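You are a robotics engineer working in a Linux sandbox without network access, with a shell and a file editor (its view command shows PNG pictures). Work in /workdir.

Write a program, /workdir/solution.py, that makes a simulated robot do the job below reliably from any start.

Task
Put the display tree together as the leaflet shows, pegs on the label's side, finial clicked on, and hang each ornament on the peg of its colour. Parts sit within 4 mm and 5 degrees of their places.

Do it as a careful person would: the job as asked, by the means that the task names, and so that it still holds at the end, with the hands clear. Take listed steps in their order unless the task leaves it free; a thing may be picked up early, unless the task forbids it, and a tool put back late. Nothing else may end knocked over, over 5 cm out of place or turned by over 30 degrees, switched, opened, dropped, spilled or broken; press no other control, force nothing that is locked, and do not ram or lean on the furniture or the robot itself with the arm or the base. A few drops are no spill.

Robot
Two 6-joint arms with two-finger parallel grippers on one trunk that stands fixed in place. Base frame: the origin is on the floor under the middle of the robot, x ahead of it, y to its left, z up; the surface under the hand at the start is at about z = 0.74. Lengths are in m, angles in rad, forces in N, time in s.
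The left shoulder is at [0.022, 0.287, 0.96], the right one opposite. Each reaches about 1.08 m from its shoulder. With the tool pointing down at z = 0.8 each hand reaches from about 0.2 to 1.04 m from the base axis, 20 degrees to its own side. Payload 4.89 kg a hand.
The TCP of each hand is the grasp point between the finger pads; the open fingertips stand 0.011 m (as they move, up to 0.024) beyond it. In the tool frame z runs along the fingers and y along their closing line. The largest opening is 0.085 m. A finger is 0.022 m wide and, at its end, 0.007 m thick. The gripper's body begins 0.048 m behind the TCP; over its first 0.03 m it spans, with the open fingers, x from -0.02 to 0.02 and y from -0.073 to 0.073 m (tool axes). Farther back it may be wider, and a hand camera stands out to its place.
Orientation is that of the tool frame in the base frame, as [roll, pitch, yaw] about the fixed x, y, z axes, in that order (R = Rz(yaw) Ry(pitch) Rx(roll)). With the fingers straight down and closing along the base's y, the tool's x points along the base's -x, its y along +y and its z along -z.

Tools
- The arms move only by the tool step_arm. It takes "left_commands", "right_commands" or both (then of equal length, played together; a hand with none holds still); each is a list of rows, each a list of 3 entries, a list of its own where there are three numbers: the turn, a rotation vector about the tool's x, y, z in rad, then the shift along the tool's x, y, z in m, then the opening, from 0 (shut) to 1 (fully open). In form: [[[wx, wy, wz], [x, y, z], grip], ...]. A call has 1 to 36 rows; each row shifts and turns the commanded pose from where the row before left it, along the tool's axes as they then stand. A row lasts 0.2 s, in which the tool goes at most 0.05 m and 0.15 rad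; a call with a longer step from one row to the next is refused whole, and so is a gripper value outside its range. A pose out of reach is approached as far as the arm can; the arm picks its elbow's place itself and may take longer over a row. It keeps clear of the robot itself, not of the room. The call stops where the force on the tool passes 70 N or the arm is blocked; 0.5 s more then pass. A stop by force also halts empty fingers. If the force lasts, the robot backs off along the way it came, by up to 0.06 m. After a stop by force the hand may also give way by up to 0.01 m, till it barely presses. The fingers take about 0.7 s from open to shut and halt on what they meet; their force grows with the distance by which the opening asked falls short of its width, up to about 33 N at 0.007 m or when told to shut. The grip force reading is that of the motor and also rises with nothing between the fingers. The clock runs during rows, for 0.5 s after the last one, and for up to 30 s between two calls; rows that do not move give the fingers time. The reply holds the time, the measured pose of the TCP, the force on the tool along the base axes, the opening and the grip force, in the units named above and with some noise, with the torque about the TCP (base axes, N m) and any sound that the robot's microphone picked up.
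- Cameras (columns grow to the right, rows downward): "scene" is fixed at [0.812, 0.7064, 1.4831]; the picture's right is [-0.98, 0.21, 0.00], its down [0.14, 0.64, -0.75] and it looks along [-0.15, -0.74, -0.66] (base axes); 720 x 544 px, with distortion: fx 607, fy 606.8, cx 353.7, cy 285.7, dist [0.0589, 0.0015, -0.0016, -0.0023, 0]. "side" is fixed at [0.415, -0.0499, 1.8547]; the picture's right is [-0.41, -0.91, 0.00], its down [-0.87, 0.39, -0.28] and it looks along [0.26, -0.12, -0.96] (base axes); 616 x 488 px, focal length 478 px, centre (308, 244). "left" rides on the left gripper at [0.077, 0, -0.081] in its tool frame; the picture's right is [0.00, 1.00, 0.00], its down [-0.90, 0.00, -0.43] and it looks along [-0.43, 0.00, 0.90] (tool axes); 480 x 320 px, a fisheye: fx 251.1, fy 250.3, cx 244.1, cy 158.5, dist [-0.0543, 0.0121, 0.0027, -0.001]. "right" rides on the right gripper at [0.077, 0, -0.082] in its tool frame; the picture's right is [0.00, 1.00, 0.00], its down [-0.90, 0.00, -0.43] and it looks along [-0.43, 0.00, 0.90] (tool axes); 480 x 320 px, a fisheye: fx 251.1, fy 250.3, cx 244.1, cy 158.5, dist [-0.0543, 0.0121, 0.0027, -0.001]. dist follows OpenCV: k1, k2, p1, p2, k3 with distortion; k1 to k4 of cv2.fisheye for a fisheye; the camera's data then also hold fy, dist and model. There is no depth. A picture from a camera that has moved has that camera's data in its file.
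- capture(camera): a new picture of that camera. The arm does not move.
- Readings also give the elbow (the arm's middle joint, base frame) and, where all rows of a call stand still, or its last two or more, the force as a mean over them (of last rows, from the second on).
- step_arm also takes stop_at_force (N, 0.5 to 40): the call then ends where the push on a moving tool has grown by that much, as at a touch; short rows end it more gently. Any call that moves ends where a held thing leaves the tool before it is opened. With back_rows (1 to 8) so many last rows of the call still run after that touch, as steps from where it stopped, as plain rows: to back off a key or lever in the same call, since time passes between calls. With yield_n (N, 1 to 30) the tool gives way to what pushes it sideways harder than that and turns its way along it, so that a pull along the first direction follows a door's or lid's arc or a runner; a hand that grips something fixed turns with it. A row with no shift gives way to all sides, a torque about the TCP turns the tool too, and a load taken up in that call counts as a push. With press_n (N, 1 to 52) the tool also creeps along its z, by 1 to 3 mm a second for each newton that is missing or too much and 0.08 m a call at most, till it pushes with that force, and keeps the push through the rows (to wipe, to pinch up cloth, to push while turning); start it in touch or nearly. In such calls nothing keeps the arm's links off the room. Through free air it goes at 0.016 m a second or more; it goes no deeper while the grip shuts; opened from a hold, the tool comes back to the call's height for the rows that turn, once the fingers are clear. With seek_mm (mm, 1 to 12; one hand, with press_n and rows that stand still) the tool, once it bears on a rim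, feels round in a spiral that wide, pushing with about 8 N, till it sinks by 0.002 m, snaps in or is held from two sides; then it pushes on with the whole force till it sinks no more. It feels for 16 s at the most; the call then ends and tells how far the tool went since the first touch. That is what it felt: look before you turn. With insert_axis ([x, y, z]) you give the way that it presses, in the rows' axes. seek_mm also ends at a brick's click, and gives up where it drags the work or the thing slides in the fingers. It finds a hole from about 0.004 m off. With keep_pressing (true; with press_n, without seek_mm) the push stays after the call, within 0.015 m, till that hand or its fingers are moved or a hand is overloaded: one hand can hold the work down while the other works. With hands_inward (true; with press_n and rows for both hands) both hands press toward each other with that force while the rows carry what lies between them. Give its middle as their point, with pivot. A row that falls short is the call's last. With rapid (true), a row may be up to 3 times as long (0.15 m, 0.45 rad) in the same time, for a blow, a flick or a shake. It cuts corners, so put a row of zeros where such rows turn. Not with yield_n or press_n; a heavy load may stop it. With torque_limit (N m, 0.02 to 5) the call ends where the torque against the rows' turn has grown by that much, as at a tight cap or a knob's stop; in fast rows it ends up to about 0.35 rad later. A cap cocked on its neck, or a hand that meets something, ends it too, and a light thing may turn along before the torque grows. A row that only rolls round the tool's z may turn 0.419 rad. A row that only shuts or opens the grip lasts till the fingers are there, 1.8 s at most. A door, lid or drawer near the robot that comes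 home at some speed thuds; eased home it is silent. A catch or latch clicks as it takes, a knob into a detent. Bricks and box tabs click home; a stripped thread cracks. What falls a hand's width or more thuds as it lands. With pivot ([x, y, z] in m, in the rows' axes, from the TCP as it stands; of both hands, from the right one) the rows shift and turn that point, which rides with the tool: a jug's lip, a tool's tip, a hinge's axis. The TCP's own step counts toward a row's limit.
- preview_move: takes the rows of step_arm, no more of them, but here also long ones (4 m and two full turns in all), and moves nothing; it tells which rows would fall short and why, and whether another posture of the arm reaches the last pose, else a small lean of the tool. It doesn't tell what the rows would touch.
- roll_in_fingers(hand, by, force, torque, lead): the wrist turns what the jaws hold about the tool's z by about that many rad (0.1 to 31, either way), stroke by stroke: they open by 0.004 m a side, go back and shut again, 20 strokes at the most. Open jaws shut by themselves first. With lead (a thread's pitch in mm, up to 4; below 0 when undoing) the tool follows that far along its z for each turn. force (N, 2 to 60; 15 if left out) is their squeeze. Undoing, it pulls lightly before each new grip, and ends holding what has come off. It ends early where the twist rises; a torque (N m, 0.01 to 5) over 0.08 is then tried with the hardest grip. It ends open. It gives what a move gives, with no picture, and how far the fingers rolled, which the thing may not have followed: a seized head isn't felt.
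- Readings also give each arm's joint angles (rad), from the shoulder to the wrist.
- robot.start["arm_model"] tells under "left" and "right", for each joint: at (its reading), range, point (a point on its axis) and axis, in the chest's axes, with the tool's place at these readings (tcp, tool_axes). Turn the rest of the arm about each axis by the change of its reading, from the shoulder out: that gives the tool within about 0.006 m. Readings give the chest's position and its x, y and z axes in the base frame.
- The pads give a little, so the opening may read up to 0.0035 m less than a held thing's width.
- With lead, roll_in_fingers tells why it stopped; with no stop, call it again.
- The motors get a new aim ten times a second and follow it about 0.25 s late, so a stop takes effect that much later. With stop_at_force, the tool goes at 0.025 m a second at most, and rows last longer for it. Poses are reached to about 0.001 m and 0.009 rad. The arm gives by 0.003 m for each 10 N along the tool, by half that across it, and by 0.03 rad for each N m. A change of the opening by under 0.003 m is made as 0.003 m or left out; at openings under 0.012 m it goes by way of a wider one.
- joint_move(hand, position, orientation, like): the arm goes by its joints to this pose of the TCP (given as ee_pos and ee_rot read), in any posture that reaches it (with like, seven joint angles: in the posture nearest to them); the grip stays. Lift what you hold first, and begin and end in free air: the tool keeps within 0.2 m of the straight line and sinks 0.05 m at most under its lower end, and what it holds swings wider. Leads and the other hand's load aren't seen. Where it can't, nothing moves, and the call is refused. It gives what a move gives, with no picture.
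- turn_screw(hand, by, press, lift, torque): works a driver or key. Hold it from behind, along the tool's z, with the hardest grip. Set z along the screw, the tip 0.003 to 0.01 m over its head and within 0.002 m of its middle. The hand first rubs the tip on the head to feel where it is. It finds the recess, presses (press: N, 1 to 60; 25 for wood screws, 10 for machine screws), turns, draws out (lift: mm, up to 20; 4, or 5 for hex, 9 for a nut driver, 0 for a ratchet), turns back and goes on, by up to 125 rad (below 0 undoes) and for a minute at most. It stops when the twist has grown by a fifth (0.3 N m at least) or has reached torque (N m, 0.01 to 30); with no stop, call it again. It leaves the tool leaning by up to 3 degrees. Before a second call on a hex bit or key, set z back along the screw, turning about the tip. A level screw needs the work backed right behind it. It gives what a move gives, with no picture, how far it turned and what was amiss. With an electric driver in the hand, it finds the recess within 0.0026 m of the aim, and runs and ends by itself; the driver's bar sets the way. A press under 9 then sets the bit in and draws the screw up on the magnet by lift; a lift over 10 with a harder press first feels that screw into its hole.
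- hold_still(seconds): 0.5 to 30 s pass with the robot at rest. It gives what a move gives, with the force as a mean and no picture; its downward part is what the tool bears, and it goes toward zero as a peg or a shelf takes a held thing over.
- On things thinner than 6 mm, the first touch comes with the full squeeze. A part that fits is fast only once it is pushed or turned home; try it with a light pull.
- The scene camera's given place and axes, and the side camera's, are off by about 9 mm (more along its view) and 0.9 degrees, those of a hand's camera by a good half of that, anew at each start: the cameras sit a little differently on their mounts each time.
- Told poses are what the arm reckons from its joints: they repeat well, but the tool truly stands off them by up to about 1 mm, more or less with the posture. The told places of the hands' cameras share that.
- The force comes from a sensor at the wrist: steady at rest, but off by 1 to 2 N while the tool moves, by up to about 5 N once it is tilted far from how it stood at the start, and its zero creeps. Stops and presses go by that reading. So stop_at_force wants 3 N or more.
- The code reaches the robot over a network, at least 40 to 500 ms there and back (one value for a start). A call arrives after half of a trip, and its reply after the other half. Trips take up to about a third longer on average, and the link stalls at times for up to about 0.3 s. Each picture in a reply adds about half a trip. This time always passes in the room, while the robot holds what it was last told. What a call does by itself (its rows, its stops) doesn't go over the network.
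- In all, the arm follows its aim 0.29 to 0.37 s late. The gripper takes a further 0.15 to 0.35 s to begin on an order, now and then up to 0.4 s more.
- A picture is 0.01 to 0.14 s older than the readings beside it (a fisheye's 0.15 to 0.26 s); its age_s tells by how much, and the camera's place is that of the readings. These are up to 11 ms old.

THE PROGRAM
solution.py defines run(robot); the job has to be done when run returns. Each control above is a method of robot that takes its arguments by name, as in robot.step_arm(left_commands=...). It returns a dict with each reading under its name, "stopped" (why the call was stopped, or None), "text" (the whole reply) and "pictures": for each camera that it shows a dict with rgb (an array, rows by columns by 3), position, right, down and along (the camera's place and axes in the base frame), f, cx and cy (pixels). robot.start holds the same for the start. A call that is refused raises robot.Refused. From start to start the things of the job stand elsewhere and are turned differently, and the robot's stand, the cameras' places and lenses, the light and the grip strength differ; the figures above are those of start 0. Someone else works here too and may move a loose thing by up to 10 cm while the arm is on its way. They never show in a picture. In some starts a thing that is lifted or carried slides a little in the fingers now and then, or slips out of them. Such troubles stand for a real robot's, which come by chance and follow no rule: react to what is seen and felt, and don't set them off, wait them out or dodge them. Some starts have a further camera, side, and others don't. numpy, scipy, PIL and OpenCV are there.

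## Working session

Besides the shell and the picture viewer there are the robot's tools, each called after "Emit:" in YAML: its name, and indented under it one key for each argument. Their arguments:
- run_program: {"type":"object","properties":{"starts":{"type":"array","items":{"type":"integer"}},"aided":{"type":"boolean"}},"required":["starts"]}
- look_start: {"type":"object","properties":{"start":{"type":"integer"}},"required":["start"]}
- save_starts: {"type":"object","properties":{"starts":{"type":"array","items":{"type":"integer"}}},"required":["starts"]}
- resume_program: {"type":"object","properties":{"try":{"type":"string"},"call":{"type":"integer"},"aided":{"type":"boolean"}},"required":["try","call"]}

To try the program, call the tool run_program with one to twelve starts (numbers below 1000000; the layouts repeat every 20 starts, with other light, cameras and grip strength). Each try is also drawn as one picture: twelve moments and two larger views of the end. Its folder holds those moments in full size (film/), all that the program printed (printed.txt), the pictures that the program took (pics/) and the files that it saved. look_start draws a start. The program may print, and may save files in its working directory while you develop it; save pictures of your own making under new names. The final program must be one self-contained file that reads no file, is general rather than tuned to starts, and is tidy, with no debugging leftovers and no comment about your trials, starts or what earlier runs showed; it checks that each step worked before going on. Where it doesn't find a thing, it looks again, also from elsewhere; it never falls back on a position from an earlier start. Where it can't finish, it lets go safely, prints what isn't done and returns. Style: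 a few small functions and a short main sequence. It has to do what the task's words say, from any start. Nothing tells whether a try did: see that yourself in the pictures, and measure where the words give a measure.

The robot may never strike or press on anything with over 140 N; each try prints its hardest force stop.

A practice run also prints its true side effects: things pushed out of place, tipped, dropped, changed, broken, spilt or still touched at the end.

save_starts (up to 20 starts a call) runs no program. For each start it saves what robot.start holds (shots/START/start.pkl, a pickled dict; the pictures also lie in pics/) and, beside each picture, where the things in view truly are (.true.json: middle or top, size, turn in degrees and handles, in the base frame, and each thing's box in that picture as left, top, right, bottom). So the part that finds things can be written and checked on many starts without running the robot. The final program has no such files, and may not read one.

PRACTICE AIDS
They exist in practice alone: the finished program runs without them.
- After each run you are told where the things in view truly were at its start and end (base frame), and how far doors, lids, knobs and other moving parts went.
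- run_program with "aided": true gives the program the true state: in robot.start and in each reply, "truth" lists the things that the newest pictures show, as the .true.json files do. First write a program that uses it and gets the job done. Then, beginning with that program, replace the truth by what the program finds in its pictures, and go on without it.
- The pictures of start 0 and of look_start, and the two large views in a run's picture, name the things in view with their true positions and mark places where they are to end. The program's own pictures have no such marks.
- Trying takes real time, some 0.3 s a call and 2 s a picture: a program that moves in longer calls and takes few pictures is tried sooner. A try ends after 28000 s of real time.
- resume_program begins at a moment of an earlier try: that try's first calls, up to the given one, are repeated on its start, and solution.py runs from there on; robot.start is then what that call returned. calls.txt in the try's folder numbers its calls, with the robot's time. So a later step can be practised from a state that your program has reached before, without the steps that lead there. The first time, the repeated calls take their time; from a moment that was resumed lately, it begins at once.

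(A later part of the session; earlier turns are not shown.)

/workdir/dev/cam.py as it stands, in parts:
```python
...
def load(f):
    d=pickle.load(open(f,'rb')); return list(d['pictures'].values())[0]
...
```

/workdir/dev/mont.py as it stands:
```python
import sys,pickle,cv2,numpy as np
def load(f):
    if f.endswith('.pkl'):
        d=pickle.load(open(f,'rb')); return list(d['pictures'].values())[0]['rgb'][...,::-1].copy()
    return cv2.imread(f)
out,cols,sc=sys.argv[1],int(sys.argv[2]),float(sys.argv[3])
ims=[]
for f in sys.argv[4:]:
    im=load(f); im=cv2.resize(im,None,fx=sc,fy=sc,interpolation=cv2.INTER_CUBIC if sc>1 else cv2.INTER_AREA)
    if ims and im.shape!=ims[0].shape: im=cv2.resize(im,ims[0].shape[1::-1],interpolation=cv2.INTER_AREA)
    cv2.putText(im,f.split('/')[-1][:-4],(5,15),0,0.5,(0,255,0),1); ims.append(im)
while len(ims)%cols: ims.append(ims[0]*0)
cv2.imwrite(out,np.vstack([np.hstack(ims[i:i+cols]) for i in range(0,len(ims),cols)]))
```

```bash
cd /workdir; cat > dev/vis.py <<'E'
import numpy as np, cv2
from scipy.spatial.transform import Rotation
MM = 1e-3
X, Y, Z = np.eye(3)

def pose(place=(0, 0, 0), axes=np.eye(3)):
    T = np.eye(4); T[:3, :3] = axes; T[:3, 3] = place
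    return T
def shift(x=0., y=0., z=0.): return pose((x, y, z))
def turn(axis, degrees): return pose(axes=Rotation.from_rotvec(np.radians(degrees)*np.asarray(axis)).as_matrix())
def twist(v): return pose(v[:3], Rotation.from_rotvec(v[3:]).as_matrix())
def untwist(T): return np.r_[T[:3, 3], Rotation.from_matrix(T[:3, :3]).as_rotvec()]
def carry(T, points): return np.asarray(points)@T[:3, :3].T+T[:3, 3]
def unit(v): return v/(np.linalg.norm(v, axis=-1, keepdims=True)+1e-12)
inv = np.linalg.inv

class View:
    def __init__(self, picture, mount=np.eye(4)):
        axes = np.column_stack([picture['right'], picture['down'], picture['along']])
        self.told = pose(picture['position'], Rotation.from_matrix(axes).as_matrix())
        self.pose = self.told@mount
        self.lens = picture
        self.rgb = picture['rgb']
        self.lab = cv2.cvtColor(cv2.GaussianBlur(self.rgb.astype(np.float32)/255, (0, 0), 0.6), cv2.COLOR_RGB2Lab)
    def project(self, q):
        L = self.lens; k = L['dist']
        r = np.hypot(q[..., 0], q[..., 1])+1e-12
        a = np.minimum(np.arctan2(r, q[..., 2]), 1.4)
        s = a*(1+k[0]*a**2+k[1]*a**4+k[2]*a**6+k[3]*a**8)/r
        return np.stack([L['cx']+L['f']*s*q[..., 0], L['cy']+L['fy']*s*q[..., 1]], -1)
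    def pixels(self, points): return self.project(carry(inv(self.pose), points))
    def inside(self, uv, margin=4):
        h, w = self.rgb.shape[:2]
        return (np.abs(uv-[w/2, h/2]) < [w/2-margin, h/2-margin]).all(-1) & (np.linalg.norm(uv-[w/2, h/2], axis=-1) < 245)

def sample(image, uv):
    uv = uv.astype(np.float32)
    return cv2.remap(image, uv[..., 0], uv[..., 1], cv2.INTER_LINEAR, borderMode=cv2.BORDER_REPLICATE)

def circle(centre, r, n=16, u=X, v=Y):
    a = np.arange(n)[:, None]*2*np.pi/n
    return np.hstack([centre+r*(np.cos(a)*u+np.sin(a)*v), np.cos(a)*v-np.sin(a)*u])
def line(a, b, gap=3.):
    a, b = np.array(a, float), np.array(b, float)
    n = max(2, round(np.linalg.norm(b-a)/gap))
    return np.hstack([a+(b-a)*((np.arange(n)[:, None]+0.5)/n), np.tile(unit(b-a), (n, 1))])
def square(hx, hy, z, cut=1., gap=3.):
    return np.vstack([line((s*(hx-cut), s*hy, z), (-s*(hx-cut), s*hy, z), gap) for s in (1, -1)] +
                     [line((s*hx, -s*(hy-cut), z), (s*hx, s*(hy-cut), z), gap) for s in (1, -1)])
def tube(spine, r, eye):
    side = r*unit(np.cross(spine[:, 3:], spine[:, :3]-eye))
    return np.vstack([np.hstack([spine[:, :3]+s*side, s*spine[:, 3:]]) for s in (1, -1)])
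def ball(centre, r, eye, n=32):
    w = unit(centre-eye); u = unit(np.cross(w, Y+0.3*X))
    return circle(centre, r*(1+0.5*(r/np.linalg.norm(centre-eye))**2), n, u, np.cross(w, u))
def post(half, z0, z1, eye, gap=3.):
    out = []
    for sx, sy in ((1, 1), (-1, 1), (-1, -1), (1, -1)):
        if (sx*eye[0] > half) != (sy*eye[1] > half):
            out.append(line((sx*half, sy*half, z0+1), (sx*half, sy*half, z1-1), gap))
    return np.vstack(out) if out else np.zeros((0, 6))

def find_edges(view, uv, normal, reach):
    s = np.arange(-reach-1, reach+1.1, 0.5)
    along = normal[:, ::-1]*[1, -1]
    line_ = uv[:, None]+s[:, None]*normal[:, None]
    profile = sum(sample(view.lab, line_+k*along[:, None]) for k in (-1, 0, 1))/3
    slope = np.linalg.norm(profile[:, 2:]-profile[:, :-2], axis=-1); s = s[1:-1]
    peak = (slope[:, 1:-1] >= slope[:, :-2]) & (slope[:, 1:-1] > slope[:, 2:])
    k = 1+np.argmax(peak*np.sqrt(slope[:, 1:-1])*np.exp(-0.5*(s[1:-1]/reach)**2), 1)
    a, b, c = (slope[np.arange(len(k)), k+d] for d in (-1, 0, 1))
    offset = s[k]+np.clip(0.25*(a-c)/np.minimum(a-2*b+c, -1e-6), -0.5, 0.5)
    return offset, peak.any(1)*np.clip(b/6, 0, 1)**2

def solve(model, x, sigma, reaches=(6, 4, 3, 2, 2, 1.5)):
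    """model(x) -> list of (view, samples in the camera frame)"""
    x0, x, sigma = np.array(x, float), np.array(x, float), np.asarray(sigma, float)
    for reach in reaches:
        base = model(x, x); moved = [model(x+np.eye(len(x))[i]*sigma[i]*1e-3, x) for i in range(len(x))]
        J, r, w = [], [], []
        for j, (view, S) in enumerate(base):
            uv = view.project(S[:, :3]); t = unit(view.project(S[:, :3]+1e-4*S[:, 3:])-uv); n = t[:, ::-1]*[1, -1]
            off, wt = find_edges(view, uv, n, reach)
            J.append(np.column_stack([((view.project(m[j][1][:, :3])-uv)*n).sum(1)*1e3 for m in moved])); r.append(off); w.append(wt*view.inside(uv))
        J, r, w = np.vstack(J), np.concatenate(r), np.concatenate(w)
        d = np.zeros(len(x))
        for _ in range(6):
            W = w/(1+((r-J@d)/(0.25*reach))**2)**2
            d = np.linalg.solve(J.T@(J*W[:, None])+np.eye(len(x)), J.T@(W*r)-(x-x0)/sigma)
        x = x+d*sigma
    e = r-J@d
    return x, (w*(np.abs(e) < 0.7)).sum()/len(w), np.sqrt((W*e*e).sum()/W.sum())

def place(T, S):
    return np.hstack([carry(T, S[:, :3]*MM), S[:, 3:]@T[:3, :3].T])

def draw(view, S, scale=3, crop=True):
    im = cv2.resize((255*(view.rgb[..., ::-1]/255.)**0.7).astype(np.uint8), None, fx=scale, fy=scale, interpolation=cv2.INTER_CUBIC)
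    uv = (view.project(S[:, :3])+0.5)*scale-0.5
    for p in uv: cv2.circle(im, tuple(np.round(p*16).astype(int)), 14, (0, 255, 0), -1, cv2.LINE_AA, 4)
    return im
E
cat > dev/geo2.py <<'E'
import sys,pickle; sys.path.insert(0,'dev')
from vis import *
from cam import load
def foot(g):
    out=[]
    for k in range(8):
        a=np.radians(45*k); b=a+np.pi/8
        out+=[circle([g['r1']*np.cos(b),g['r1']*np.sin(b),0],g['d1'],12),circle([g['r1']*np.cos(b),g['r1']*np.sin(b),0],g['d2'],8),circle([g['r2']*np.cos(a),g['r2']*np.sin(a),0],g['d3'],8),circle([g['r3']*np.cos(a),g['r3']*np.sin(a),0],g['d4'],8)]
    out.append(square(g['fx'],g['fy'],0,10,6))
    return np.vstack(out)
def arm(g,n):
    out=[]
    if n==0:
        for s in(-3,-1,1,3): out+=[circle([s*g['p']/2,0,0],g['big'],16)]+[circle([s*g['p']/2+k*g['so'],0,0],g['sm'],8) for k in(-1,1)]
    else:
        for s in(-1,1): out+=[circle([s*g['p2'],0,0],g['big'],16),circle([s*g['pc'],0,0],g['big'],16)]+[circle([s*g['p2']+k*g['so'],0,0],g['sm'],8) for k in(-1,1)]
    out+=[square(g[f'L{n}'],g['W'],0,3,5),square(g[f'h{n}'],g[f'h{n}'],0,1,1.5)]
    return np.vstack(out)
def pegs(g,n,eye):
    out=[]
    for x in ([s*g['p']/2 for s in(-3,-1,1,3)] if n==0 else [-g['p2'],0,g['p2']]):
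        a=np.array([x,-g['W'],g['pz']]); d=np.array([0,-np.cos(g['pt']/57.3),np.sin(g['pt']/57.3)])
        sp=np.hstack([a+np.arange(5,23,3)[:,None]*d,np.tile(d,(6,1))]); out.append(tube(sp,g['pr'],eye))
    return np.vstack(out)
def mast(g,eye,eye0):
    out=[]
    for h,z0,z1,n in[(g['m0'],0,g['z0'],30),(g['m1'],g['z0'],g['z1'],25),(g['m2'],g['z1'],g['z2'],8)]:
        for sx in(1,-1):
            for sy in (1,-1):
                if (sx*eye0[0]>10)or(sy*eye0[1]>10): out.append(np.array([[sx*h,sy*h,z0+(z1-z0)*t,0,0,1] for t in np.linspace(.15,.85,n)]))
    for h,z in[(g['m0'],0),(g['m0'],g['z0']),(g['m1'],g['z1']),(g['m2'],g['z2'])]:
        out.append(np.array([[t*h,h,z,1,0,0] for t in np.linspace(-.85,.85,8)]))
    out.append(tube(np.array([[0,0,g['z2']+t,0,0,1] for t in(4,5,6,7)]),g['pin'],eye))
    out.append(np.array([[g['pin']*np.sin(t),g['pin']*np.cos(t),g['z3'],np.cos(t),-np.sin(t),0] for t in np.linspace(-.8,.8,7)]))
    return np.vstack(out)
G=dict(r1=41.6,d1=7,d2=3.6,r2=25.8,d3=2.9,r3=51.5,d4=2.3,fx=85,fy=60,p=86,p2=86,pc=16,big=6.4,sm=3.2,so=11.6,L0=150,L1=107,W=14,h0=8.2,h1=6.1,pz=-8,pt=6,pr=2.2,m0=10,m1=7.8,m2=5.7,z0=105,z1=197,z2=213,z3=223,pin=3.5)
fixed=dict(fx=.01,fy=.01,L0=.01,L1=.01)
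keys=list(G)
FV=[View(load(f'runs/004_start1/cal_left{i}.pkl')) for i in range(8)]+[View(load(f'runs/003_start1/foot{i}.pkl')) for i in range(2)]
AV=[View(load(f'runs/003_start1/st{i}.pkl')) for i in (0,1,2,3,7)]+[View(load(f'runs/003_start1/fin1.pkl')),View(load(f'runs/004_start1/armend.pkl'))]
MV=[View(load(f'runs/003_start1/st{i}.pkl')) for i in (0,4,5,6)]+[View(load(f'runs/003_start1/fin1.pkl'))]
T0=[shift(.8455,.0525,.77)@turn(Z,-96.3),shift(.6325,.2265,.761)@turn(Z,-89.6),shift(.558,.226,.761)@turn(Z,-89.6),shift(.6945,.366,.755)@turn(Z,-89.6)@turn(Y,90)@turn(Z,90)]
c=pickle.load(open('dev/cal1.pkl','rb'))['left'][:6]; c[2]-=0.007
def model(x,xe):
    g=dict(zip(keys,x[30:])); M=twist(x[:6]); T=[T0[i]@twist(x[6+6*i:12+6*i]) for i in range(4)]; out=[]
    for v in FV: out.append((v,place(inv(v.told@M)@T[0],foot(g))))
    for v in AV:
        for n in(0,1):
            C=inv(v.told@M)@T[1+n]; out.append((v,place(C,np.vstack([arm(g,n),pegs(g,n,inv(C)[:3,3]/MM)]))))
    for v in MV:
        C=inv(v.told@M)@T[3]; out.append((v,place(C,mast(g,inv(C)[:3,3]/MM,inv(inv(v.told)@T0[3])[:3,3]/MM))))
    return out
x=np.r_[c,np.zeros(24),[G[k] for k in keys]]
sig=np.r_[[.005]*3,[.01]*3,[.005,.005,.002,.01,.01,.03]*4,[fixed.get(k,1e-3) for k in keys]]
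x,q,rms=solve(model,x,sig,(8,6,4,3)); 
sig[30:]=[fixed.get(k,1) for k in keys]
x,q,rms=solve(model,x,sig,(4,3,2,2,1.5))
print(q,rms,np.round(x[:3]*1e3,2),np.round(np.degrees(x[3:6]),2))
for i in range(4):
    T=T0[i]@twist(x[6+6*i:12+6*i]); print(np.round(T[:3,3],4),np.round(Rotation.from_matrix(T[:3,:3]).as_rotvec(degrees=True),2))
print({k:round(float(v),2) for k,v in zip(keys,x[30:])})
pickle.dump(x,open('dev/geo2.pkl','wb'))
m=model(x,x)
cv2.imwrite('view/a.png',np.vstack([np.hstack([draw(m[14][0],np.vstack([m[14][1],m[15][1]]),2),draw(m[20][0],np.vstack([m[20][1],m[-1][1]]),2)]),np.hstack([draw(*m[-3],2),draw(*m[9],2)])]))
E
python3 dev/geo2.py
```

```text
0.78667164 0.2020664657761491 [ 2.73  2.06 -3.47] [-0.04 -0.11  0.41]
[0.8449 0.0524 0.7699] [ 2.000e-02  2.800e-01 -9.586e+01]
[0.6306 0.2256 0.7614] [  0.79  -0.59 -90.04]
[0.5568 0.2256 0.7612] [  0.59  -0.3  -90.05]
[0.6993 0.3652 0.7549] [89.95 -0.55  0.42]
{'r1': 41.5, 'd1': 7.39, 'd2': 3.04, 'r2': 25.52, 'd3': 2.45, 'r3': 51.14, 'd4': 1.86, 'fx': 85.0, 'fy': 60.0, 'p': 86.04, 'p2': 86.23, 'pc': 16.05, 'big': 6.24, 'sm': 3.03, 'so': 11.59, 'L0': 150.0, 'L1': 107.0, 'W': 13.98, 'h0': 7.93, 'h1': 5.71, 'pz': -8.09, 'pt': 5.17, 'pr': 2.23, 'm0': 10.08, 'm1': 7.88, 'm2': 5.58, 'z0': 104.75, 'z1': 196.77, 'z2': 212.87, 'z3': 222.76, 'pin': 3.8}
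```

View /workdir/view/a.png

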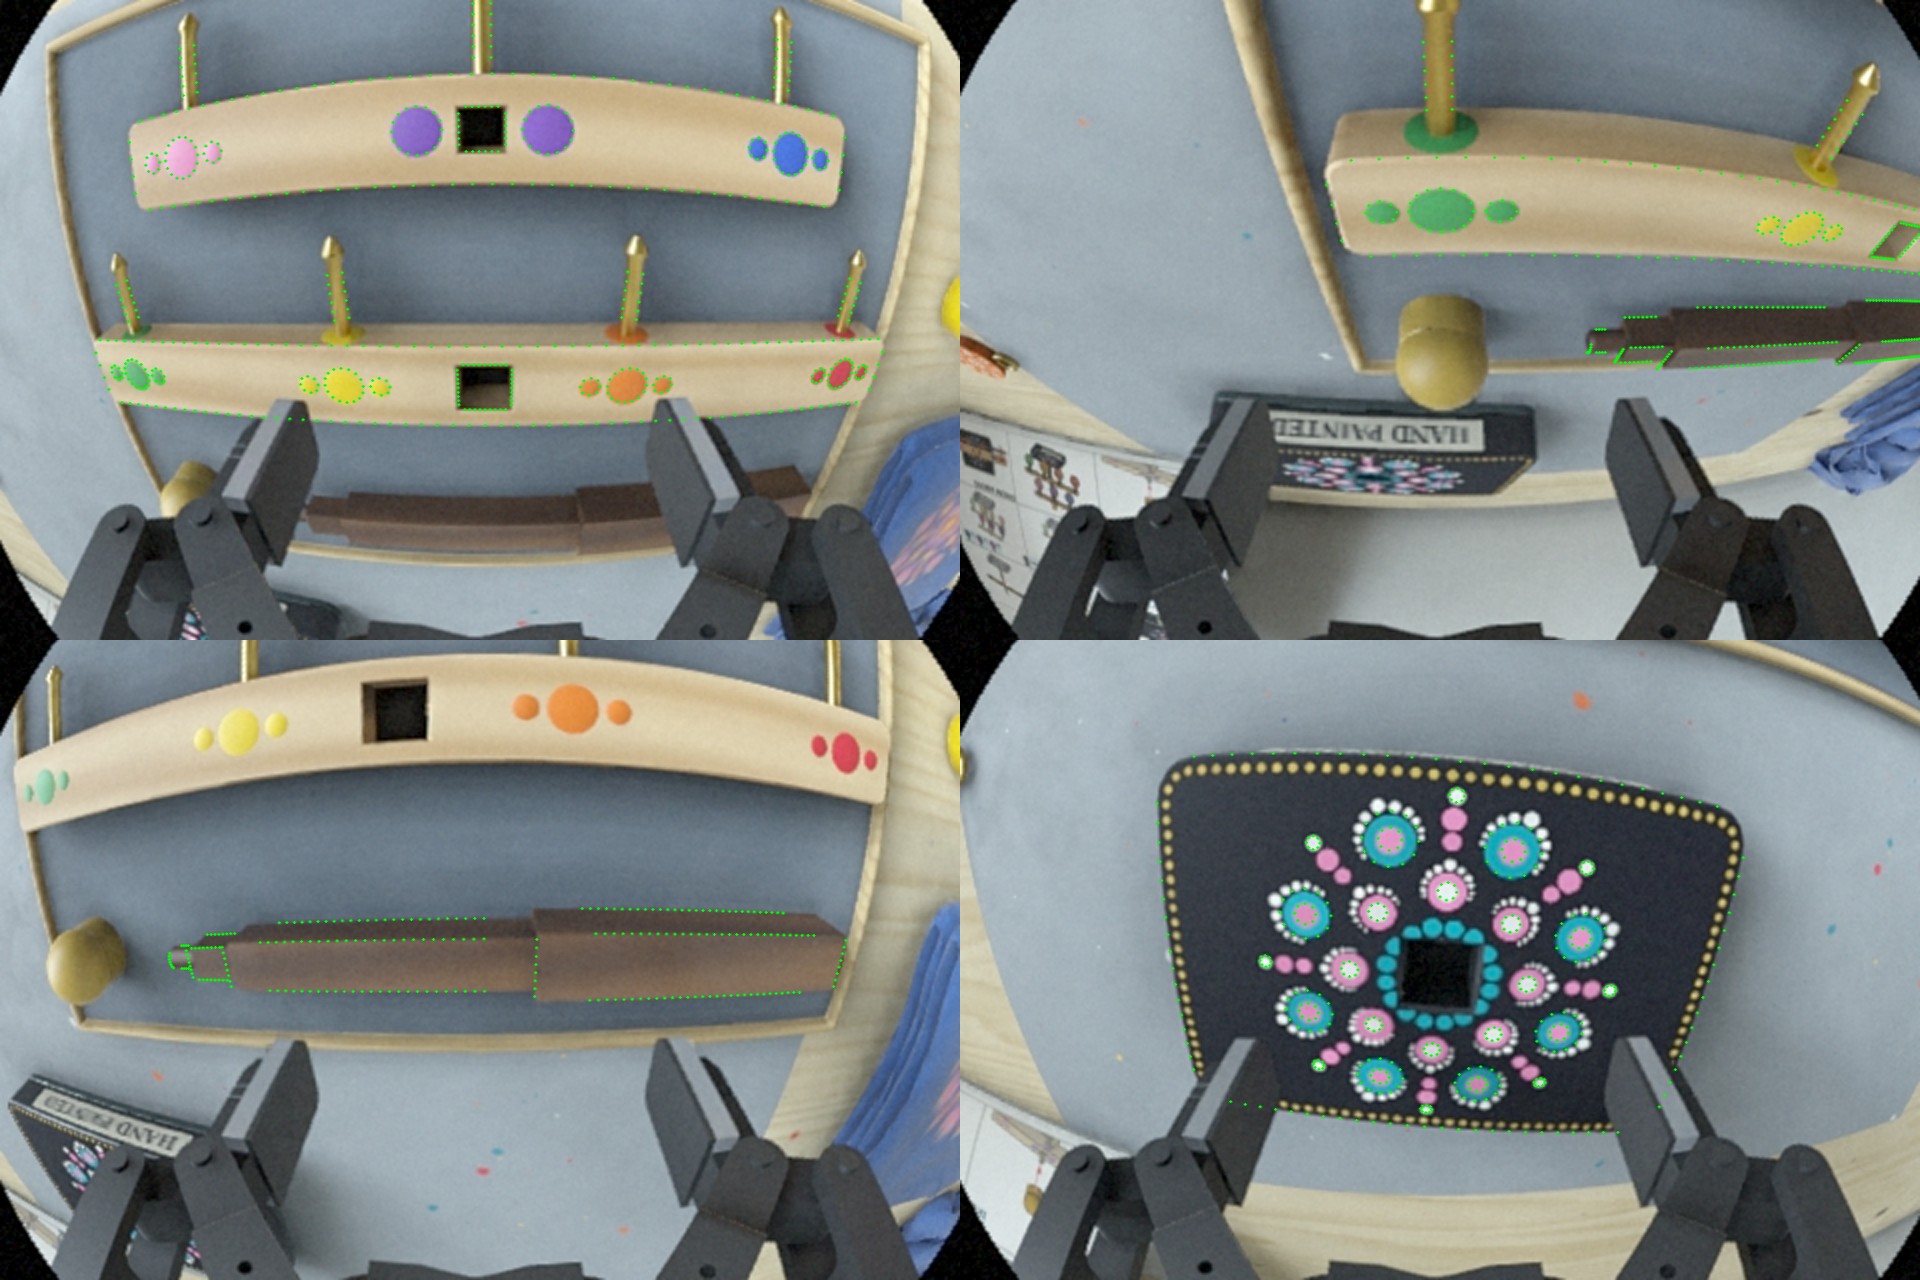

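```bash
cd /workdir; cat > dev/exp.py <<'E'
import pickle
def tool(yaw=0., pitch=0.): return turn(Z, yaw)@turn(Y, -pitch)@turn(Y, 180)
def fmt(T): return f"{np.round(T[:3,3]*1e3,1)} {np.round(Rotation.from_matrix(T[:3,:3]).as_euler('ZYX',degrees=True),1)}"
def rel(A, B):
    v = untwist(inv(A)@B); return f"{np.round(v[:3]*1e3,2)} {np.round(np.degrees(v[3:]),2)}"
LOG = open('log.txt', 'w')
def log(*a): print(*a, file=LOG, flush=True)
class Hand:
    def __init__(self, robot, name, mount):
        self.robot, self.name, self.mount = robot, name, mount
        self.read(robot.start); self.aim = self.at; self.grip = min(1., self.width/0.085)
    def read(self, r):
        n = self.name; self.r = r
        self.at = pose(r[n+'_ee_pos'], Rotation.from_euler('xyz', r[n+'_ee_rot']).as_matrix())
        self.width = r[n+'_gripper_width']; self.force = np.array(r[n+'_wrist_force'])
    def say(self, tag):
        extra = [l for l in self.r['text'].split('\n') if not l.startswith(('left_', 'right_', 'chest', 'time')) and 'joints allow' not in l]
        log(tag, fmt(self.at), 'off', rel(self.aim, self.at), 'F', self.force, 'T', self.r[self.name+'_torque'], 'w', self.width, 'q', np.round(self.r[self.name+'_joint angles'], 2), extra)
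    def move(self, *goals, width=None, step=0.04, rest=2, tag='', **kw):
        if width is not None: self.grip = float(width/0.085)
        rows, a = [], self.aim
        for b in goals:
            w = untwist(inv(a)@b)[3:]; d = b[:3, 3]-a[:3, 3]
            n = int(max(1, np.ceil(np.linalg.norm(d)/step), np.ceil(np.linalg.norm(w)/0.14)))
            for i in range(n):
                rows.append([(w/n).tolist(), ((a[:3, :3]@Rotation.from_rotvec(w*i/n).as_matrix()).T@d/n).tolist(), self.grip])
            a = b
        rows += [[[0, 0, 0], [0, 0, 0], self.grip]]*rest
        for i in range(0, len(rows), 36):
            self.read(self.robot.step_arm(**{self.name+'_commands': rows[i:i+36]}, **kw))
            if self.r['stopped']: break
        self.aim = a; self.say(tag)
        v = untwist(inv(a)@self.at)
        if self.r['stopped'] or np.linalg.norm(v[:3]) > 0.002 or np.linalg.norm(v[3:]) > 0.02 or 'press_n' in kw: self.aim = self.at
    def look(self, name=None):
        r = self.robot.capture(camera=self.name)
        if name: pickle.dump(r, open(name+'.pkl', 'wb'))
        self.truth = {t['name']: t for t in r.get('truth', [])}
        return View(r['pictures'][self.name], self.mount)
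    def eye_at(self, point, d, yaw, pitch):
        T = tool(yaw, pitch); T[:3, 3] = np.array(point)-T[:3, :3]@(np.array([0.077, 0, -0.081])+d*np.array([-0.43, 0, 0.9])); return T

def foot_shape(eye):
    out = [square(85, 60, 0, 10, 6)]
    for k in range(8):
        a = np.radians(45*k); u = np.array([np.cos(a), np.sin(a), 0]); a += np.pi/8; v = np.array([np.cos(a), np.sin(a), 0])
        out += [circle(41.5*v, 7.4, 12), circle(41.5*v, 3.05, 8), circle(25.5*u, 2.45, 8), circle(51.1*u, 1.9, 8)]
    return np.vstack(out)
def mast_shape(eye):
    out = []
    for h, z0, z1 in ((10, 0, 105), (7.8, 105, 197), (5.6, 197, 213)):
        out.append(post(h, z0+2, z1-2, eye, 2.))
        for n in (X, -X, Y, -Y):
            t = np.cross(Z, n)
            if (eye@n > h) != (eye[2] > z1): out.append(line(h*n-(h-1)*t+z1*Z, h*n+(h-1)*t+z1*Z, 1.5))
            if z0 == 0 and (eye@n > h) != (eye[2] < 0): out.append(line(h*n-(h-1)*t, h*n+(h-1)*t, 1.5))
    out.append(tube(line((0, 0, 216), (0, 0, 222), 1.5), 3.75, eye))
    return np.vstack(out)
def arm_shape(long):
    def shape(eye):
        xs = (-129, -43, 43, 129) if long else (-86, 86)
        out = [circle(x*X, 6.25) for x in xs+(() if long else (-16, 16))]+[circle((x+k)*X, 3.05, 8) for x in xs for k in (-11.6, 11.6)]
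        h = 8 if long else 5.8
        return np.vstack(out+[square(h, h, 0, 1, 1.5), square(150 if long else 107, 14, 0, 3, 6)])
    return shape
def fit(views, shape, T, sigma=(.004, .004, .002, .01, .01, .03), reaches=(8, 6, 4, 3, 2, 1.5), name=None):
    S = [shape(carry(inv(T), v.pose[:3, 3])/MM) for v in views]
    model = lambda x, _: [(v, place(inv(v.pose)@T@twist(x), s)) for v, s in zip(views, S)]
    x, q, rms = solve(model, np.zeros(6), sigma, reaches)
    if name: cv2.imwrite(name+'.png', draw(*model(x, x)[0], 2))
    log('  fit', name, fmt(T@twist(x)), 'moved', rel(T, T@twist(x)), 'q %.2f rms %.2f' % (q, rms))
    return T@twist(x)
def axes(z, x): z = unit(np.array(z, float)); x = unit(np.array(x, float)); return np.column_stack([x, np.cross(z, x), z])
ML = twist(np.r_[np.array([2.73, 2.06, -3.47])*MM, np.radians([-0.04, -0.11, 0.41])])
E
cat dev/vis.py dev/exp.py > solution.py; cat >> solution.py <<'E'
def run(robot):
    L, R = Hand(robot, 'left', ML), Hand(robot, 'right', np.eye(4))
    mast = pose((.6993, .3652, .7549), axes(-Y, Z)); foot = shift(.8449, .0524, .77)@turn(Z, -95.9)
    G = pose((.017, 0, .098), axes((-1, 0, -1), (1, 0, -1)))
    L.move(shift(z=.1)@mast@G, shift(z=.05)@mast@G, width=0.045, tag='hover')
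    mast = fit([L.look('m0')], mast_shape, mast, name='m0')
    L.move(mast@G, step=0.015, tag='down')
    L.move(width=0, rest=6, tag='shut')
    held = inv(L.at)@mast
    L.move(shift(z=.12)@L.aim, tag='lift')
    v = L.look('m1'); held = inv(L.at)@fit([v], mast_shape, L.at@held, name='m1')
    seat = foot@shift(z=0)@turn(Z, -90)
    L.move(shift(z=.06)@seat@inv(held), tag='above')
    L.move(shift(z=.012)@seat@inv(held), tag='above')
    v = L.look('m2'); held = inv(L.at)@fit([v], mast_shape, L.at@held, name='m2'); foot = fit([v], foot_shape, foot, name='f2')
    R.move(R.eye_at(foot[:3, 3]+[0, 0, .02], 0.17, 60, 35), tag='R'); R.look('r2')
    seat = foot@turn(Z, -90)
    L.move(shift(z=.004)@seat@inv(held), step=0.004, tag='above')
    L.move(shift(z=-.03)@seat@inv(held), step=0.002, stop_at_force=4, rest=0, tag='insert')
    log('depth', rel(seat, L.at@held)); R.look('r3')
    L.move(shift(z=-.03)@seat@inv(held), step=0.002, stop_at_force=20, rest=0, tag='insert')
    log('depth', rel(seat, L.at@held)); R.look('r4'); L.look('m4')
    L.move(width=0.045, rest=5, tag='open'); v = L.look('m5')
    foot = fit([v], foot_shape, foot, name='f5'); mast = fit([v], mast_shape, L.at@held, name='m5'); log(rel(foot@turn(Z, -90), mast))
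    log(L.truth['stepped mast'])
    R.move(shift(.55, -.35, 1.)@tool(), tag='R')
    L.move(L.aim@shift(z=-.08), tag='back')
    L.move(shift(z=.2)@L.aim, shift(*foot[:2, 3], 1.02)@tool(-6), shift(*foot[:2, 3], .945)@tool(-6), tag='top')
    L.look('t0')
    L.move(width=0, rest=6, tag='shut')
    L.move(shift(.82, -.03, .945)@tool(-6), step=0.01, tag='drag')
    L.move(shift(.80, -.05, .945)@tool(40), step=0.01, tag='turn'); L.look('t1'); log(L.truth.get('tree foot'))
    L.move(shift(.77, -.05, .945)@tool(90), step=0.005, tag='turn')
    L.move(width=0.045, rest=5, tag='open'); L.look('t2')
    L.move(shift(z=.08)@L.aim, tag='up'); L.look('t3')
E
```

```text
(no output)
```

Emit:
run_program:
  starts: [1]
  aided: true

```text
start 1: the program ran to its end; ended at 54 s after 32 calls; force stops 0; side effects: none; picture: runs/006_start1/film.png
truly, at the start (base frame, m): tree foot middle [0.846, 0.052, 0.755], turned -96.0 degrees; stepped mast middle [0.7, 0.254, 0.755], turned -90.0 degrees; red ornament middle [0.546, -0.387, 0.749], turned -86.0 degrees; orange ornament middle [0.75, -0.197, 0.744], turned -5.0 degrees; yellow ornament middle [0.54, -0.306, 0.749], turned -82.0 degrees; green ornament middle [0.63, -0.227, 0.749], turned 136.0 degrees; long peg arm middle [0.616, 0.225, 0.753], turned -90.0 degrees; blue ornament middle [0.533, -0.227, 0.749], turned -87.0 degrees; purple ornament middle [0.552, -0.466, 0.749], turned -82.0 degrees; pink ornament middle [0.766, -0.403, 0.744], turned -105.0 degrees; short peg arm middle [0.542, 0.225, 0.753], turned -90.0 degrees; gold finial middle [0.7, 0.095, 0.761], turned 90.0 degrees; ornament tray middle [0.595, -0.343, 0.744], turned -86.0 degrees; stick tray middle [0.62, 0.225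, 0.744], turned -90.0 degrees; yellow fabric paint middle [0.61, 0.45, 0.779], turned -60.0 degrees
truly, at the end (base frame, m): tree foot middle [0.789, -0.04, 0.755], turned -43.0 degrees; stepped mast middle [0.789, -0.04, 0.86], turned -133.0 degrees; red ornament middle [0.546, -0.387, 0.749], turned -86.0 degrees; orange ornament middle [0.75, -0.197, 0.744], turned -5.0 degrees; yellow ornament middle [0.54, -0.306, 0.749], turned -82.0 degrees; green ornament middle [0.63, -0.227, 0.749], turned 136.0 degrees; long peg arm middle [0.616, 0.225, 0.753], turned -90.0 degrees; blue ornament middle [0.533, -0.227, 0.749], turned -87.0 degrees; purple ornament middle [0.552, -0.466, 0.749], turned -82.0 degrees; pink ornament middle [0.766, -0.403, 0.744], turned -105.0 degrees; short peg arm middle [0.542, 0.225, 0.753], turned -90.0 degrees; gold finial middle [0.7, 0.095, 0.761], turned 90.0 degrees; ornament tray middle [0.595, -0.343, 0.744], turned -86.0 degrees; stick tray middle [0.62, 0.225, 0.744], turned -90.0 degrees; leaflet middle [1.035, -0.338, 0.873], turned -100.0 degrees
```

```bash
cd /workdir/runs/006_start1; sed 's/  */ /g' log.txt; python3 ../../dev/mont.py ../../view/a.png 3 0.66 m0.png m1.png m2.png r2.pkl r4.pkl t3.pkl
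```

```text
hover [699.2 267.4 822.1] [ 90.3 -45.1 179.9] off [ 0.28 -0.1 -0. ] [ 0.12 0.09 -0.21] F [ 1.2 -1.7 -1.3] T [0.29, 0.21, 0.25] w 0.0451 q [ 0.28 0.78 0. 1.45 1.96 2.32 -1.18] []
 fit m0 [699.4 364.8 754.1] [ 88.1 -89.8 2. ] moved [-0.8 -0.1 0.42] [ 0.05 0.17 -0.01] q 0.63 rms 0.19
down [699.1 267.5 771.7] [ 90.3 -45.1 179.9] off [ 0.7 -0.38 0.25] [ 0.08 0.26 -0.18] F [ 0.4 -2.1 -1.2] T [0.31, 0.13, 0.16] w 0.0451 q [ 0.28 0.86 0. 1.46 2.05 2.32 -1.18] []
shut [699.2 267.5 770.8] [ 90.3 -45.1 179.9] off [ 0.06 -0.28 0.88] [ 0.08 0.26 -0.18] F [ 1. -2.1 -1.1] T [0.34, 0.19, 0.24] w 0.02 q [ 0.28 0.86 0. 1.46 2.05 2.32 -1.18] []
lift [699.1 266.6 891.5] [ 90.2 -45.1 179.9] off [-0.08 -0.38 -0.25] [-0. 0.26 -0.1 ] F [ 0.5 -2.2 -2.6] T [0.42, 0.14, 0.15] w 0.02 q [ 0.28 0.69 0. 1.41 1.83 2.32 -1.18] []
 fit m1 [697.9 364.4 874. ] [ 85.3 -89.6 4.9] moved [-0.81 1.54 -0.48] [ 0.3 0.23 -0.03] q 0.55 rms 0.16
above [827.2 54.9 927.3] [173.8 44.5 179.5] off [ 1.14 -0.07 -0.3 ] [-0.12 0.05 0.22] F [-0.6 0.9 1.5] T [-0.01, 0.15, -0.18] w 0.02 q [0.33 0.76 0. 1.45 2.98 1.74 0.16] []
above [827.7 55.1 879.5] [173.7 44.5 179.5] off [ 0.66 0.18 -0.11] [-0.08 0.05 0.26] F [-0.9 0.7 2. ] T [0.03, 0.13, -0.12] w 0.02 q [0.33 0.84 0. 1.47 3.06 1.74 0.16] []
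 fit m2 [842.3 54.5 781.1] [174. -0.2 -0.3] moved [ 2.14 -1.25 -0.53] [-0.07 -0.14 0.01] q 0.47 rms 0.16
 fit f2 [845.4 52.2 768.9] [-95.8 0. 0. ] moved [ 0.1 0.56 -1.15] [0.05 0.01 0.1 ] q 0.79 rms 0.18
R [825.5 14.8 848. ] [-119.2 36.4 179.9] off [ 4.71 -1.45 -0.77] [-0.57 -1.38 -0.67] F [-7.9 -9.6 -2. ] T [0.24, -0.76, 0.23] w 0.0851 q [ 0.24 0.92 0. 1.26 2.64 1.12 -0.71] []
above [831.5 58.7 876.9] [ 174.6 44.2 -178.2] off [-4.35 5.42 -3.69] [ 1.65 0.52 -0.25] F [ 0.4 16. 12.5] T [-0.9, 0.65, -0.79] w 0.02 q [0.32 0.84 0. 1.47 3.07 1.7 0.16] []
insert [831.4 58.3 874. ] [ 175. 44.1 -177.7] off [-26.18 5.05 -25.84] [ 1.89 0.57 -0.54] F [-0.4 2.1 1.7] T [-0.02, 0.09, -0.16] w 0.02 q [0.31 0.84 0. 1.47 3.07 1.69 0.16] ["stopped in row 4 (left hand): the force on the tool changed by as much as was asked (hand on the other arm); the commanded pose now lies on the row's line, as far along as the tool got"]
depth [ 0.56 -1.81 6.67] [ 1.72 -0.57 -0.94]
insert [831.6 57.6 862.2] [ 176.1 44.1 -176.5] off [-18.07 4.36 -17.26] [ 2.23 0.54 -1.37] F [-0.3 1.2 1.7] T [0.0, 0.11, -0.14] w 0.02 q [0.31 0.86 0. 1.47 3.1 1.68 0.18] ["stopped in row 13 (left hand): the force on the tool changed by as much as was asked (hand on the other arm); the commanded pose now lies on the row's line, as far along as the tool got"]
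depth [ 0.24 0.19 -5.07] [ 2.55 -0.53 -0.59]
open [832.8 59.8 862.6] [ 176.3 44. -176.1] off [-1.03 2.3 0.3 ] [ 0.28 0.11 -0.13] F [2.2 5.6 2.9] T [-0.11, 0.19, -0.16] w 0.044 q [0.31 0.86 0. 1.47 3.1 1.67 0.18] []
 fit f5 [845.3 52.5 769.5] [-95.9 -0. 0.1] moved [-0.21 -0.14 0.67] [ 0.05 -0.05 -0.06] q 0.74 rms 0.19
 fit m5 [843.2 51.6 764.5] [173.5 -0.5 2.4] moved [2.71 2.54 0.18] [-0.41 0.08 -0.01] q 0.16 rms 0.27
[ 2.06 1.11 -5.01] [ 2.37 -0.61 -0.65]
{'name': 'stepped mast', 'centre': [0.846, 0.052, 0.86], 'size': [0.02, 0.02, 0.223], 'yaw': 174.0, 'tilt': 0, 'foot_top_z': [0.748, 0.971]}
R [ 550.6 -355.9 979.1] [-179.6 1. 179.6] off [-0.6 -5.9 20.9] [-0.38 -1.03 -0.38] F [ 0.6 0.4 -0.6] T [-0.05, 0.08, 0.0] w 0.0851 q [-0.15 0.04 0. 1.97 2.02 1.56 -0.16] []
back [776.7 66.4 919.7] [ 176.1 44.1 -176.4] off [ 0.91 -2.46 -0.28] [-0.17 -0.11 0.13] F [-0.6 0.9 1.9] T [0.03, 0.09, -0.19] w 0.0451 q [0.33 0.68 0. 1.64 3.09 1.69 0.18] []
top [844.2 52.1 945.1] [1.741e+02 1.000e-01 1.797e+02] off [ 1.08 -0.49 -0.1 ] [-0.26 -0.11 -0.06] F [ 0.2 -0.3 0.7] T [0.05, 0.03, -0.01] w 0.0448 q [0.28 1.03 0. 0.52 1.55 1.58 0.18] []
shut [844.2 52.1 945.2] [174.1 0.2 179.7] off [ 1.08 -0.49 -0.2 ] [-0.26 -0.23 -0.07] F [ 0. -0.2 0.4] T [0.05, 0.0, 0.01] w 0.0157 q [0.28 1.03 0. 0.52 1.55 1.58 0.18] []
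drag [820.4 -24.9 952.3] [174.2 0.7 177.6] off [ 0.14 5.11 -7.3 ] [-2.38 -0.68 -0.19] F [ 4.1 10.4 12.7] T [1.04, -0.07, -0.05] w 0.0232 q [0.39 1.13 0. 0.31 1.44 1.61 0.29] []
turn [796.9 -51.6 944.9] [-140.6 -1.7 -179.8] off [3.4 0.77 0.1 ] [0.2 1.72 0.6 ] F [-5.7 9.2 11.3] T [0.62, 0.38, -0.15] w 0.0189 q [0.41 1.09 0. 0.41 1.48 1.54 1.1 ] []
{'name': 'tree foot', 'centre': [0.79, -0.026, 0.759], 'size': [0.17, 0.12, 0.03], 'yaw': -52.0, 'tilt': 3, 'foot_top_z': [0.74, 0.778]}
turn [774.6 -53.3 941.5] [ -90. -1. -178.3] off [ 3.3 -4.6 3.5] [ 1.7 1.03 -0.06] F [6.6 0.8 2.2] T [-0.06, -0.61, -0.26] w 0.0227 q [0.43 0.96 0. 0.68 1.67 1.57 2. ] []
open [775.9 -52.6 941.3] [ -90.2 -0.9 -178. ] off [-0.7 -1.29 0.23] [ 0.28 -0.11 0.23] F [ 0. -0.1 0.3] T [0.0, -0.01, -0.02] w 0.0448 q [0.43 0.96 0. 0.68 1.68 1.57 2. ] []
up [ 773.9 -54.2 1019.5] [ -89.7 -1.1 -179.8] off [0.86 0.76 1.99] [-1.49 0.05 -0.23] F [ 0.1 -0.5 -0.2] T [0.08, 0.01, -0.01] w 0.0448 q [0.42 1. 0. 0.39 1.4 1.56 2. ] []
```

View /workdir/view/a.png

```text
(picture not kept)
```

```bash
cd /workdir; cat dev/vis.py dev/exp.py > solution.py; cat >> solution.py <<'E'
def run(robot):
    L, R = Hand(robot, 'left', ML), Hand(robot, 'right', np.eye(4))
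    mast = pose((.6993, .3652, .7549), axes(-Y, Z)); foot = shift(.8449, .0524, .77)@turn(Z, -95.9)
    G = pose((.017, 0, .085), axes((-1, 0, -1), (1, 0, -1)))
    L.move(shift(z=.1)@mast@G, shift(z=.05)@mast@G, width=0.045, tag='hover')
    mast = fit([L.look('m0')], mast_shape, mast, name='m0')
    L.move(mast@G, step=0.015, tag='down')
    L.move(width=0, rest=6, tag='shut')
    held = inv(L.at)@mast
    L.move(shift(z=.12)@L.aim, tag='lift')
    sg = (.002, .002, .002, .005, .01, .003)
    v = L.look('m1'); held = inv(L.at)@fit([v], mast_shape, L.at@held, sg, (4, 3, 2, 1.5), name='m1'); log('held', fmt(inv(held)))
    seat = foot@shift(z=0)@turn(Z, -90)
    L.move(shift(z=.06)@seat@inv(held), tag='above')
    L.move(shift(z=.02)@seat@inv(held), tag='above')
    v = L.look('m2'); held = inv(L.at)@fit([v], mast_shape, L.at@held, sg, (4, 3, 2, 1.5), name='m2'); foot = fit([v], foot_shape, foot, name='f2'); log('held', fmt(inv(held)))
    seat = foot@turn(Z, -90)
    L.move(shift(z=.004)@seat@inv(held), step=0.004, tag='above')
    L.move(shift(z=-.03)@seat@inv(held), step=0.002, stop_at_force=4, rest=0, tag='insert')
    log('depth', rel(seat, L.at@held))
    L.move(shift(z=-.03)@seat@inv(held), step=0.001, stop_at_force=15, rest=0, tag='insert')
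    log('depth', rel(seat, L.at@held)); v = L.look('m4'); foot = fit([v], foot_shape, foot, name='f4')
    L.move(shift(z=.008)@L.aim, step=0.001, rest=4, tag='pull'); v = L.look('m5'); fit([v], foot_shape, foot, name='f5'); log(L.truth['tree foot'])
    L.move(shift(z=-.005)@L.aim, step=0.001, rest=4, tag='down')
    M = L.at@held
    for d in (0.002, 0.004, 0.01, 0.04, 0.08):
        L.move(shift(y=-d)@M@inv(held), step=0.005, rest=3, tag='drag')
    v = L.look('m6'); log(L.truth['tree foot'])
    M = shift(y=-.08)@M
    for a in (3, 8, 20, 45):
        L.move(*[M@turn(Z, -a+k)@inv(held) for k in (2, 1, 0)], step=0.005, rest=3, tag='turn')
    v = L.look('m7'); log(L.truth['tree foot']); log(fmt(L.at@held))
    L.move(width=0.045, rest=5, tag='open'); v = L.look('m8'); log(L.truth['tree foot']); log(L.truth['stepped mast'])
    L.move(L.aim@shift(z=-.08), tag='back')
E
```

```text
(no output)
```

Emit:
run_program:
  starts: [1]
  aided: true

```text
start 1: the program ran to its end; ended at 57 s after 30 calls; force stops 0; side effects: none; picture: runs/007_start1/film.png
truly, at the start (base frame, m): tree foot middle [0.846, 0.052, 0.755], turned -96.0 degrees; stepped mast middle [0.7, 0.254, 0.755], turned -90.0 degrees; red ornament middle [0.546, -0.387, 0.749], turned -86.0 degrees; orange ornament middle [0.75, -0.197, 0.744], turned -5.0 degrees; yellow ornament middle [0.54, -0.306, 0.749], turned -82.0 degrees; green ornament middle [0.63, -0.227, 0.749], turned 136.0 degrees; long peg arm middle [0.616, 0.225, 0.753], turned -90.0 degrees; blue ornament middle [0.533, -0.227, 0.749], turned -87.0 degrees; purple ornament middle [0.552, -0.466, 0.749], turned -82.0 degrees; pink ornament middle [0.766, -0.403, 0.744], turned -105.0 degrees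; short peg arm middle [0.542, 0.225, 0.753], turned -90.0 degrees; gold finial middle [0.7, 0.095, 0.761], turned 90.0 degrees; ornament tray middle [0.595, -0.343, 0.744], turned -86.0 degrees; stick tray middle [0.62, 0.225, 0.744], turned -90.0 degrees; yellow fabric paint middle [0.61, 0.45, 0.779], turned -60.0 degrees
truly, at the end (base frame, m): tree foot middle [0.848, -0.029, 0.755], turned -102.0 degrees; stepped mast middle [0.848, -0.029, 0.86], turned 168.0 degrees; red ornament middle [0.546, -0.387, 0.749], turned -86.0 degrees; orange ornament middle [0.75, -0.197, 0.744], turned -5.0 degrees; yellow ornament middle [0.54, -0.306, 0.749], turned -82.0 degrees; green ornament middle [0.63, -0.227, 0.749], turned 136.0 degrees; long peg arm middle [0.616, 0.225, 0.753], turned -90.0 degrees; blue ornament middle [0.533, -0.227, 0.749], turned -87.0 degrees; purple ornament middle [0.552, -0.466, 0.749], turned -82.0 degrees; pink ornament middle [0.766, -0.403, 0.744], turned -105.0 degrees; short peg arm middle [0.542, 0.225, 0.753], turned -90.0 degrees; gold finial middle [0.7, 0.095, 0.761], turned 90.0 degrees; ornament tray middle [0.595, -0.343, 0.744], turned -86.0 degrees; stick tray middle [0.62, 0.225, 0.744], turned -90.0 degrees; leaflet middle [1.035, -0.338, 0.873], turned -100.0 degrees
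```

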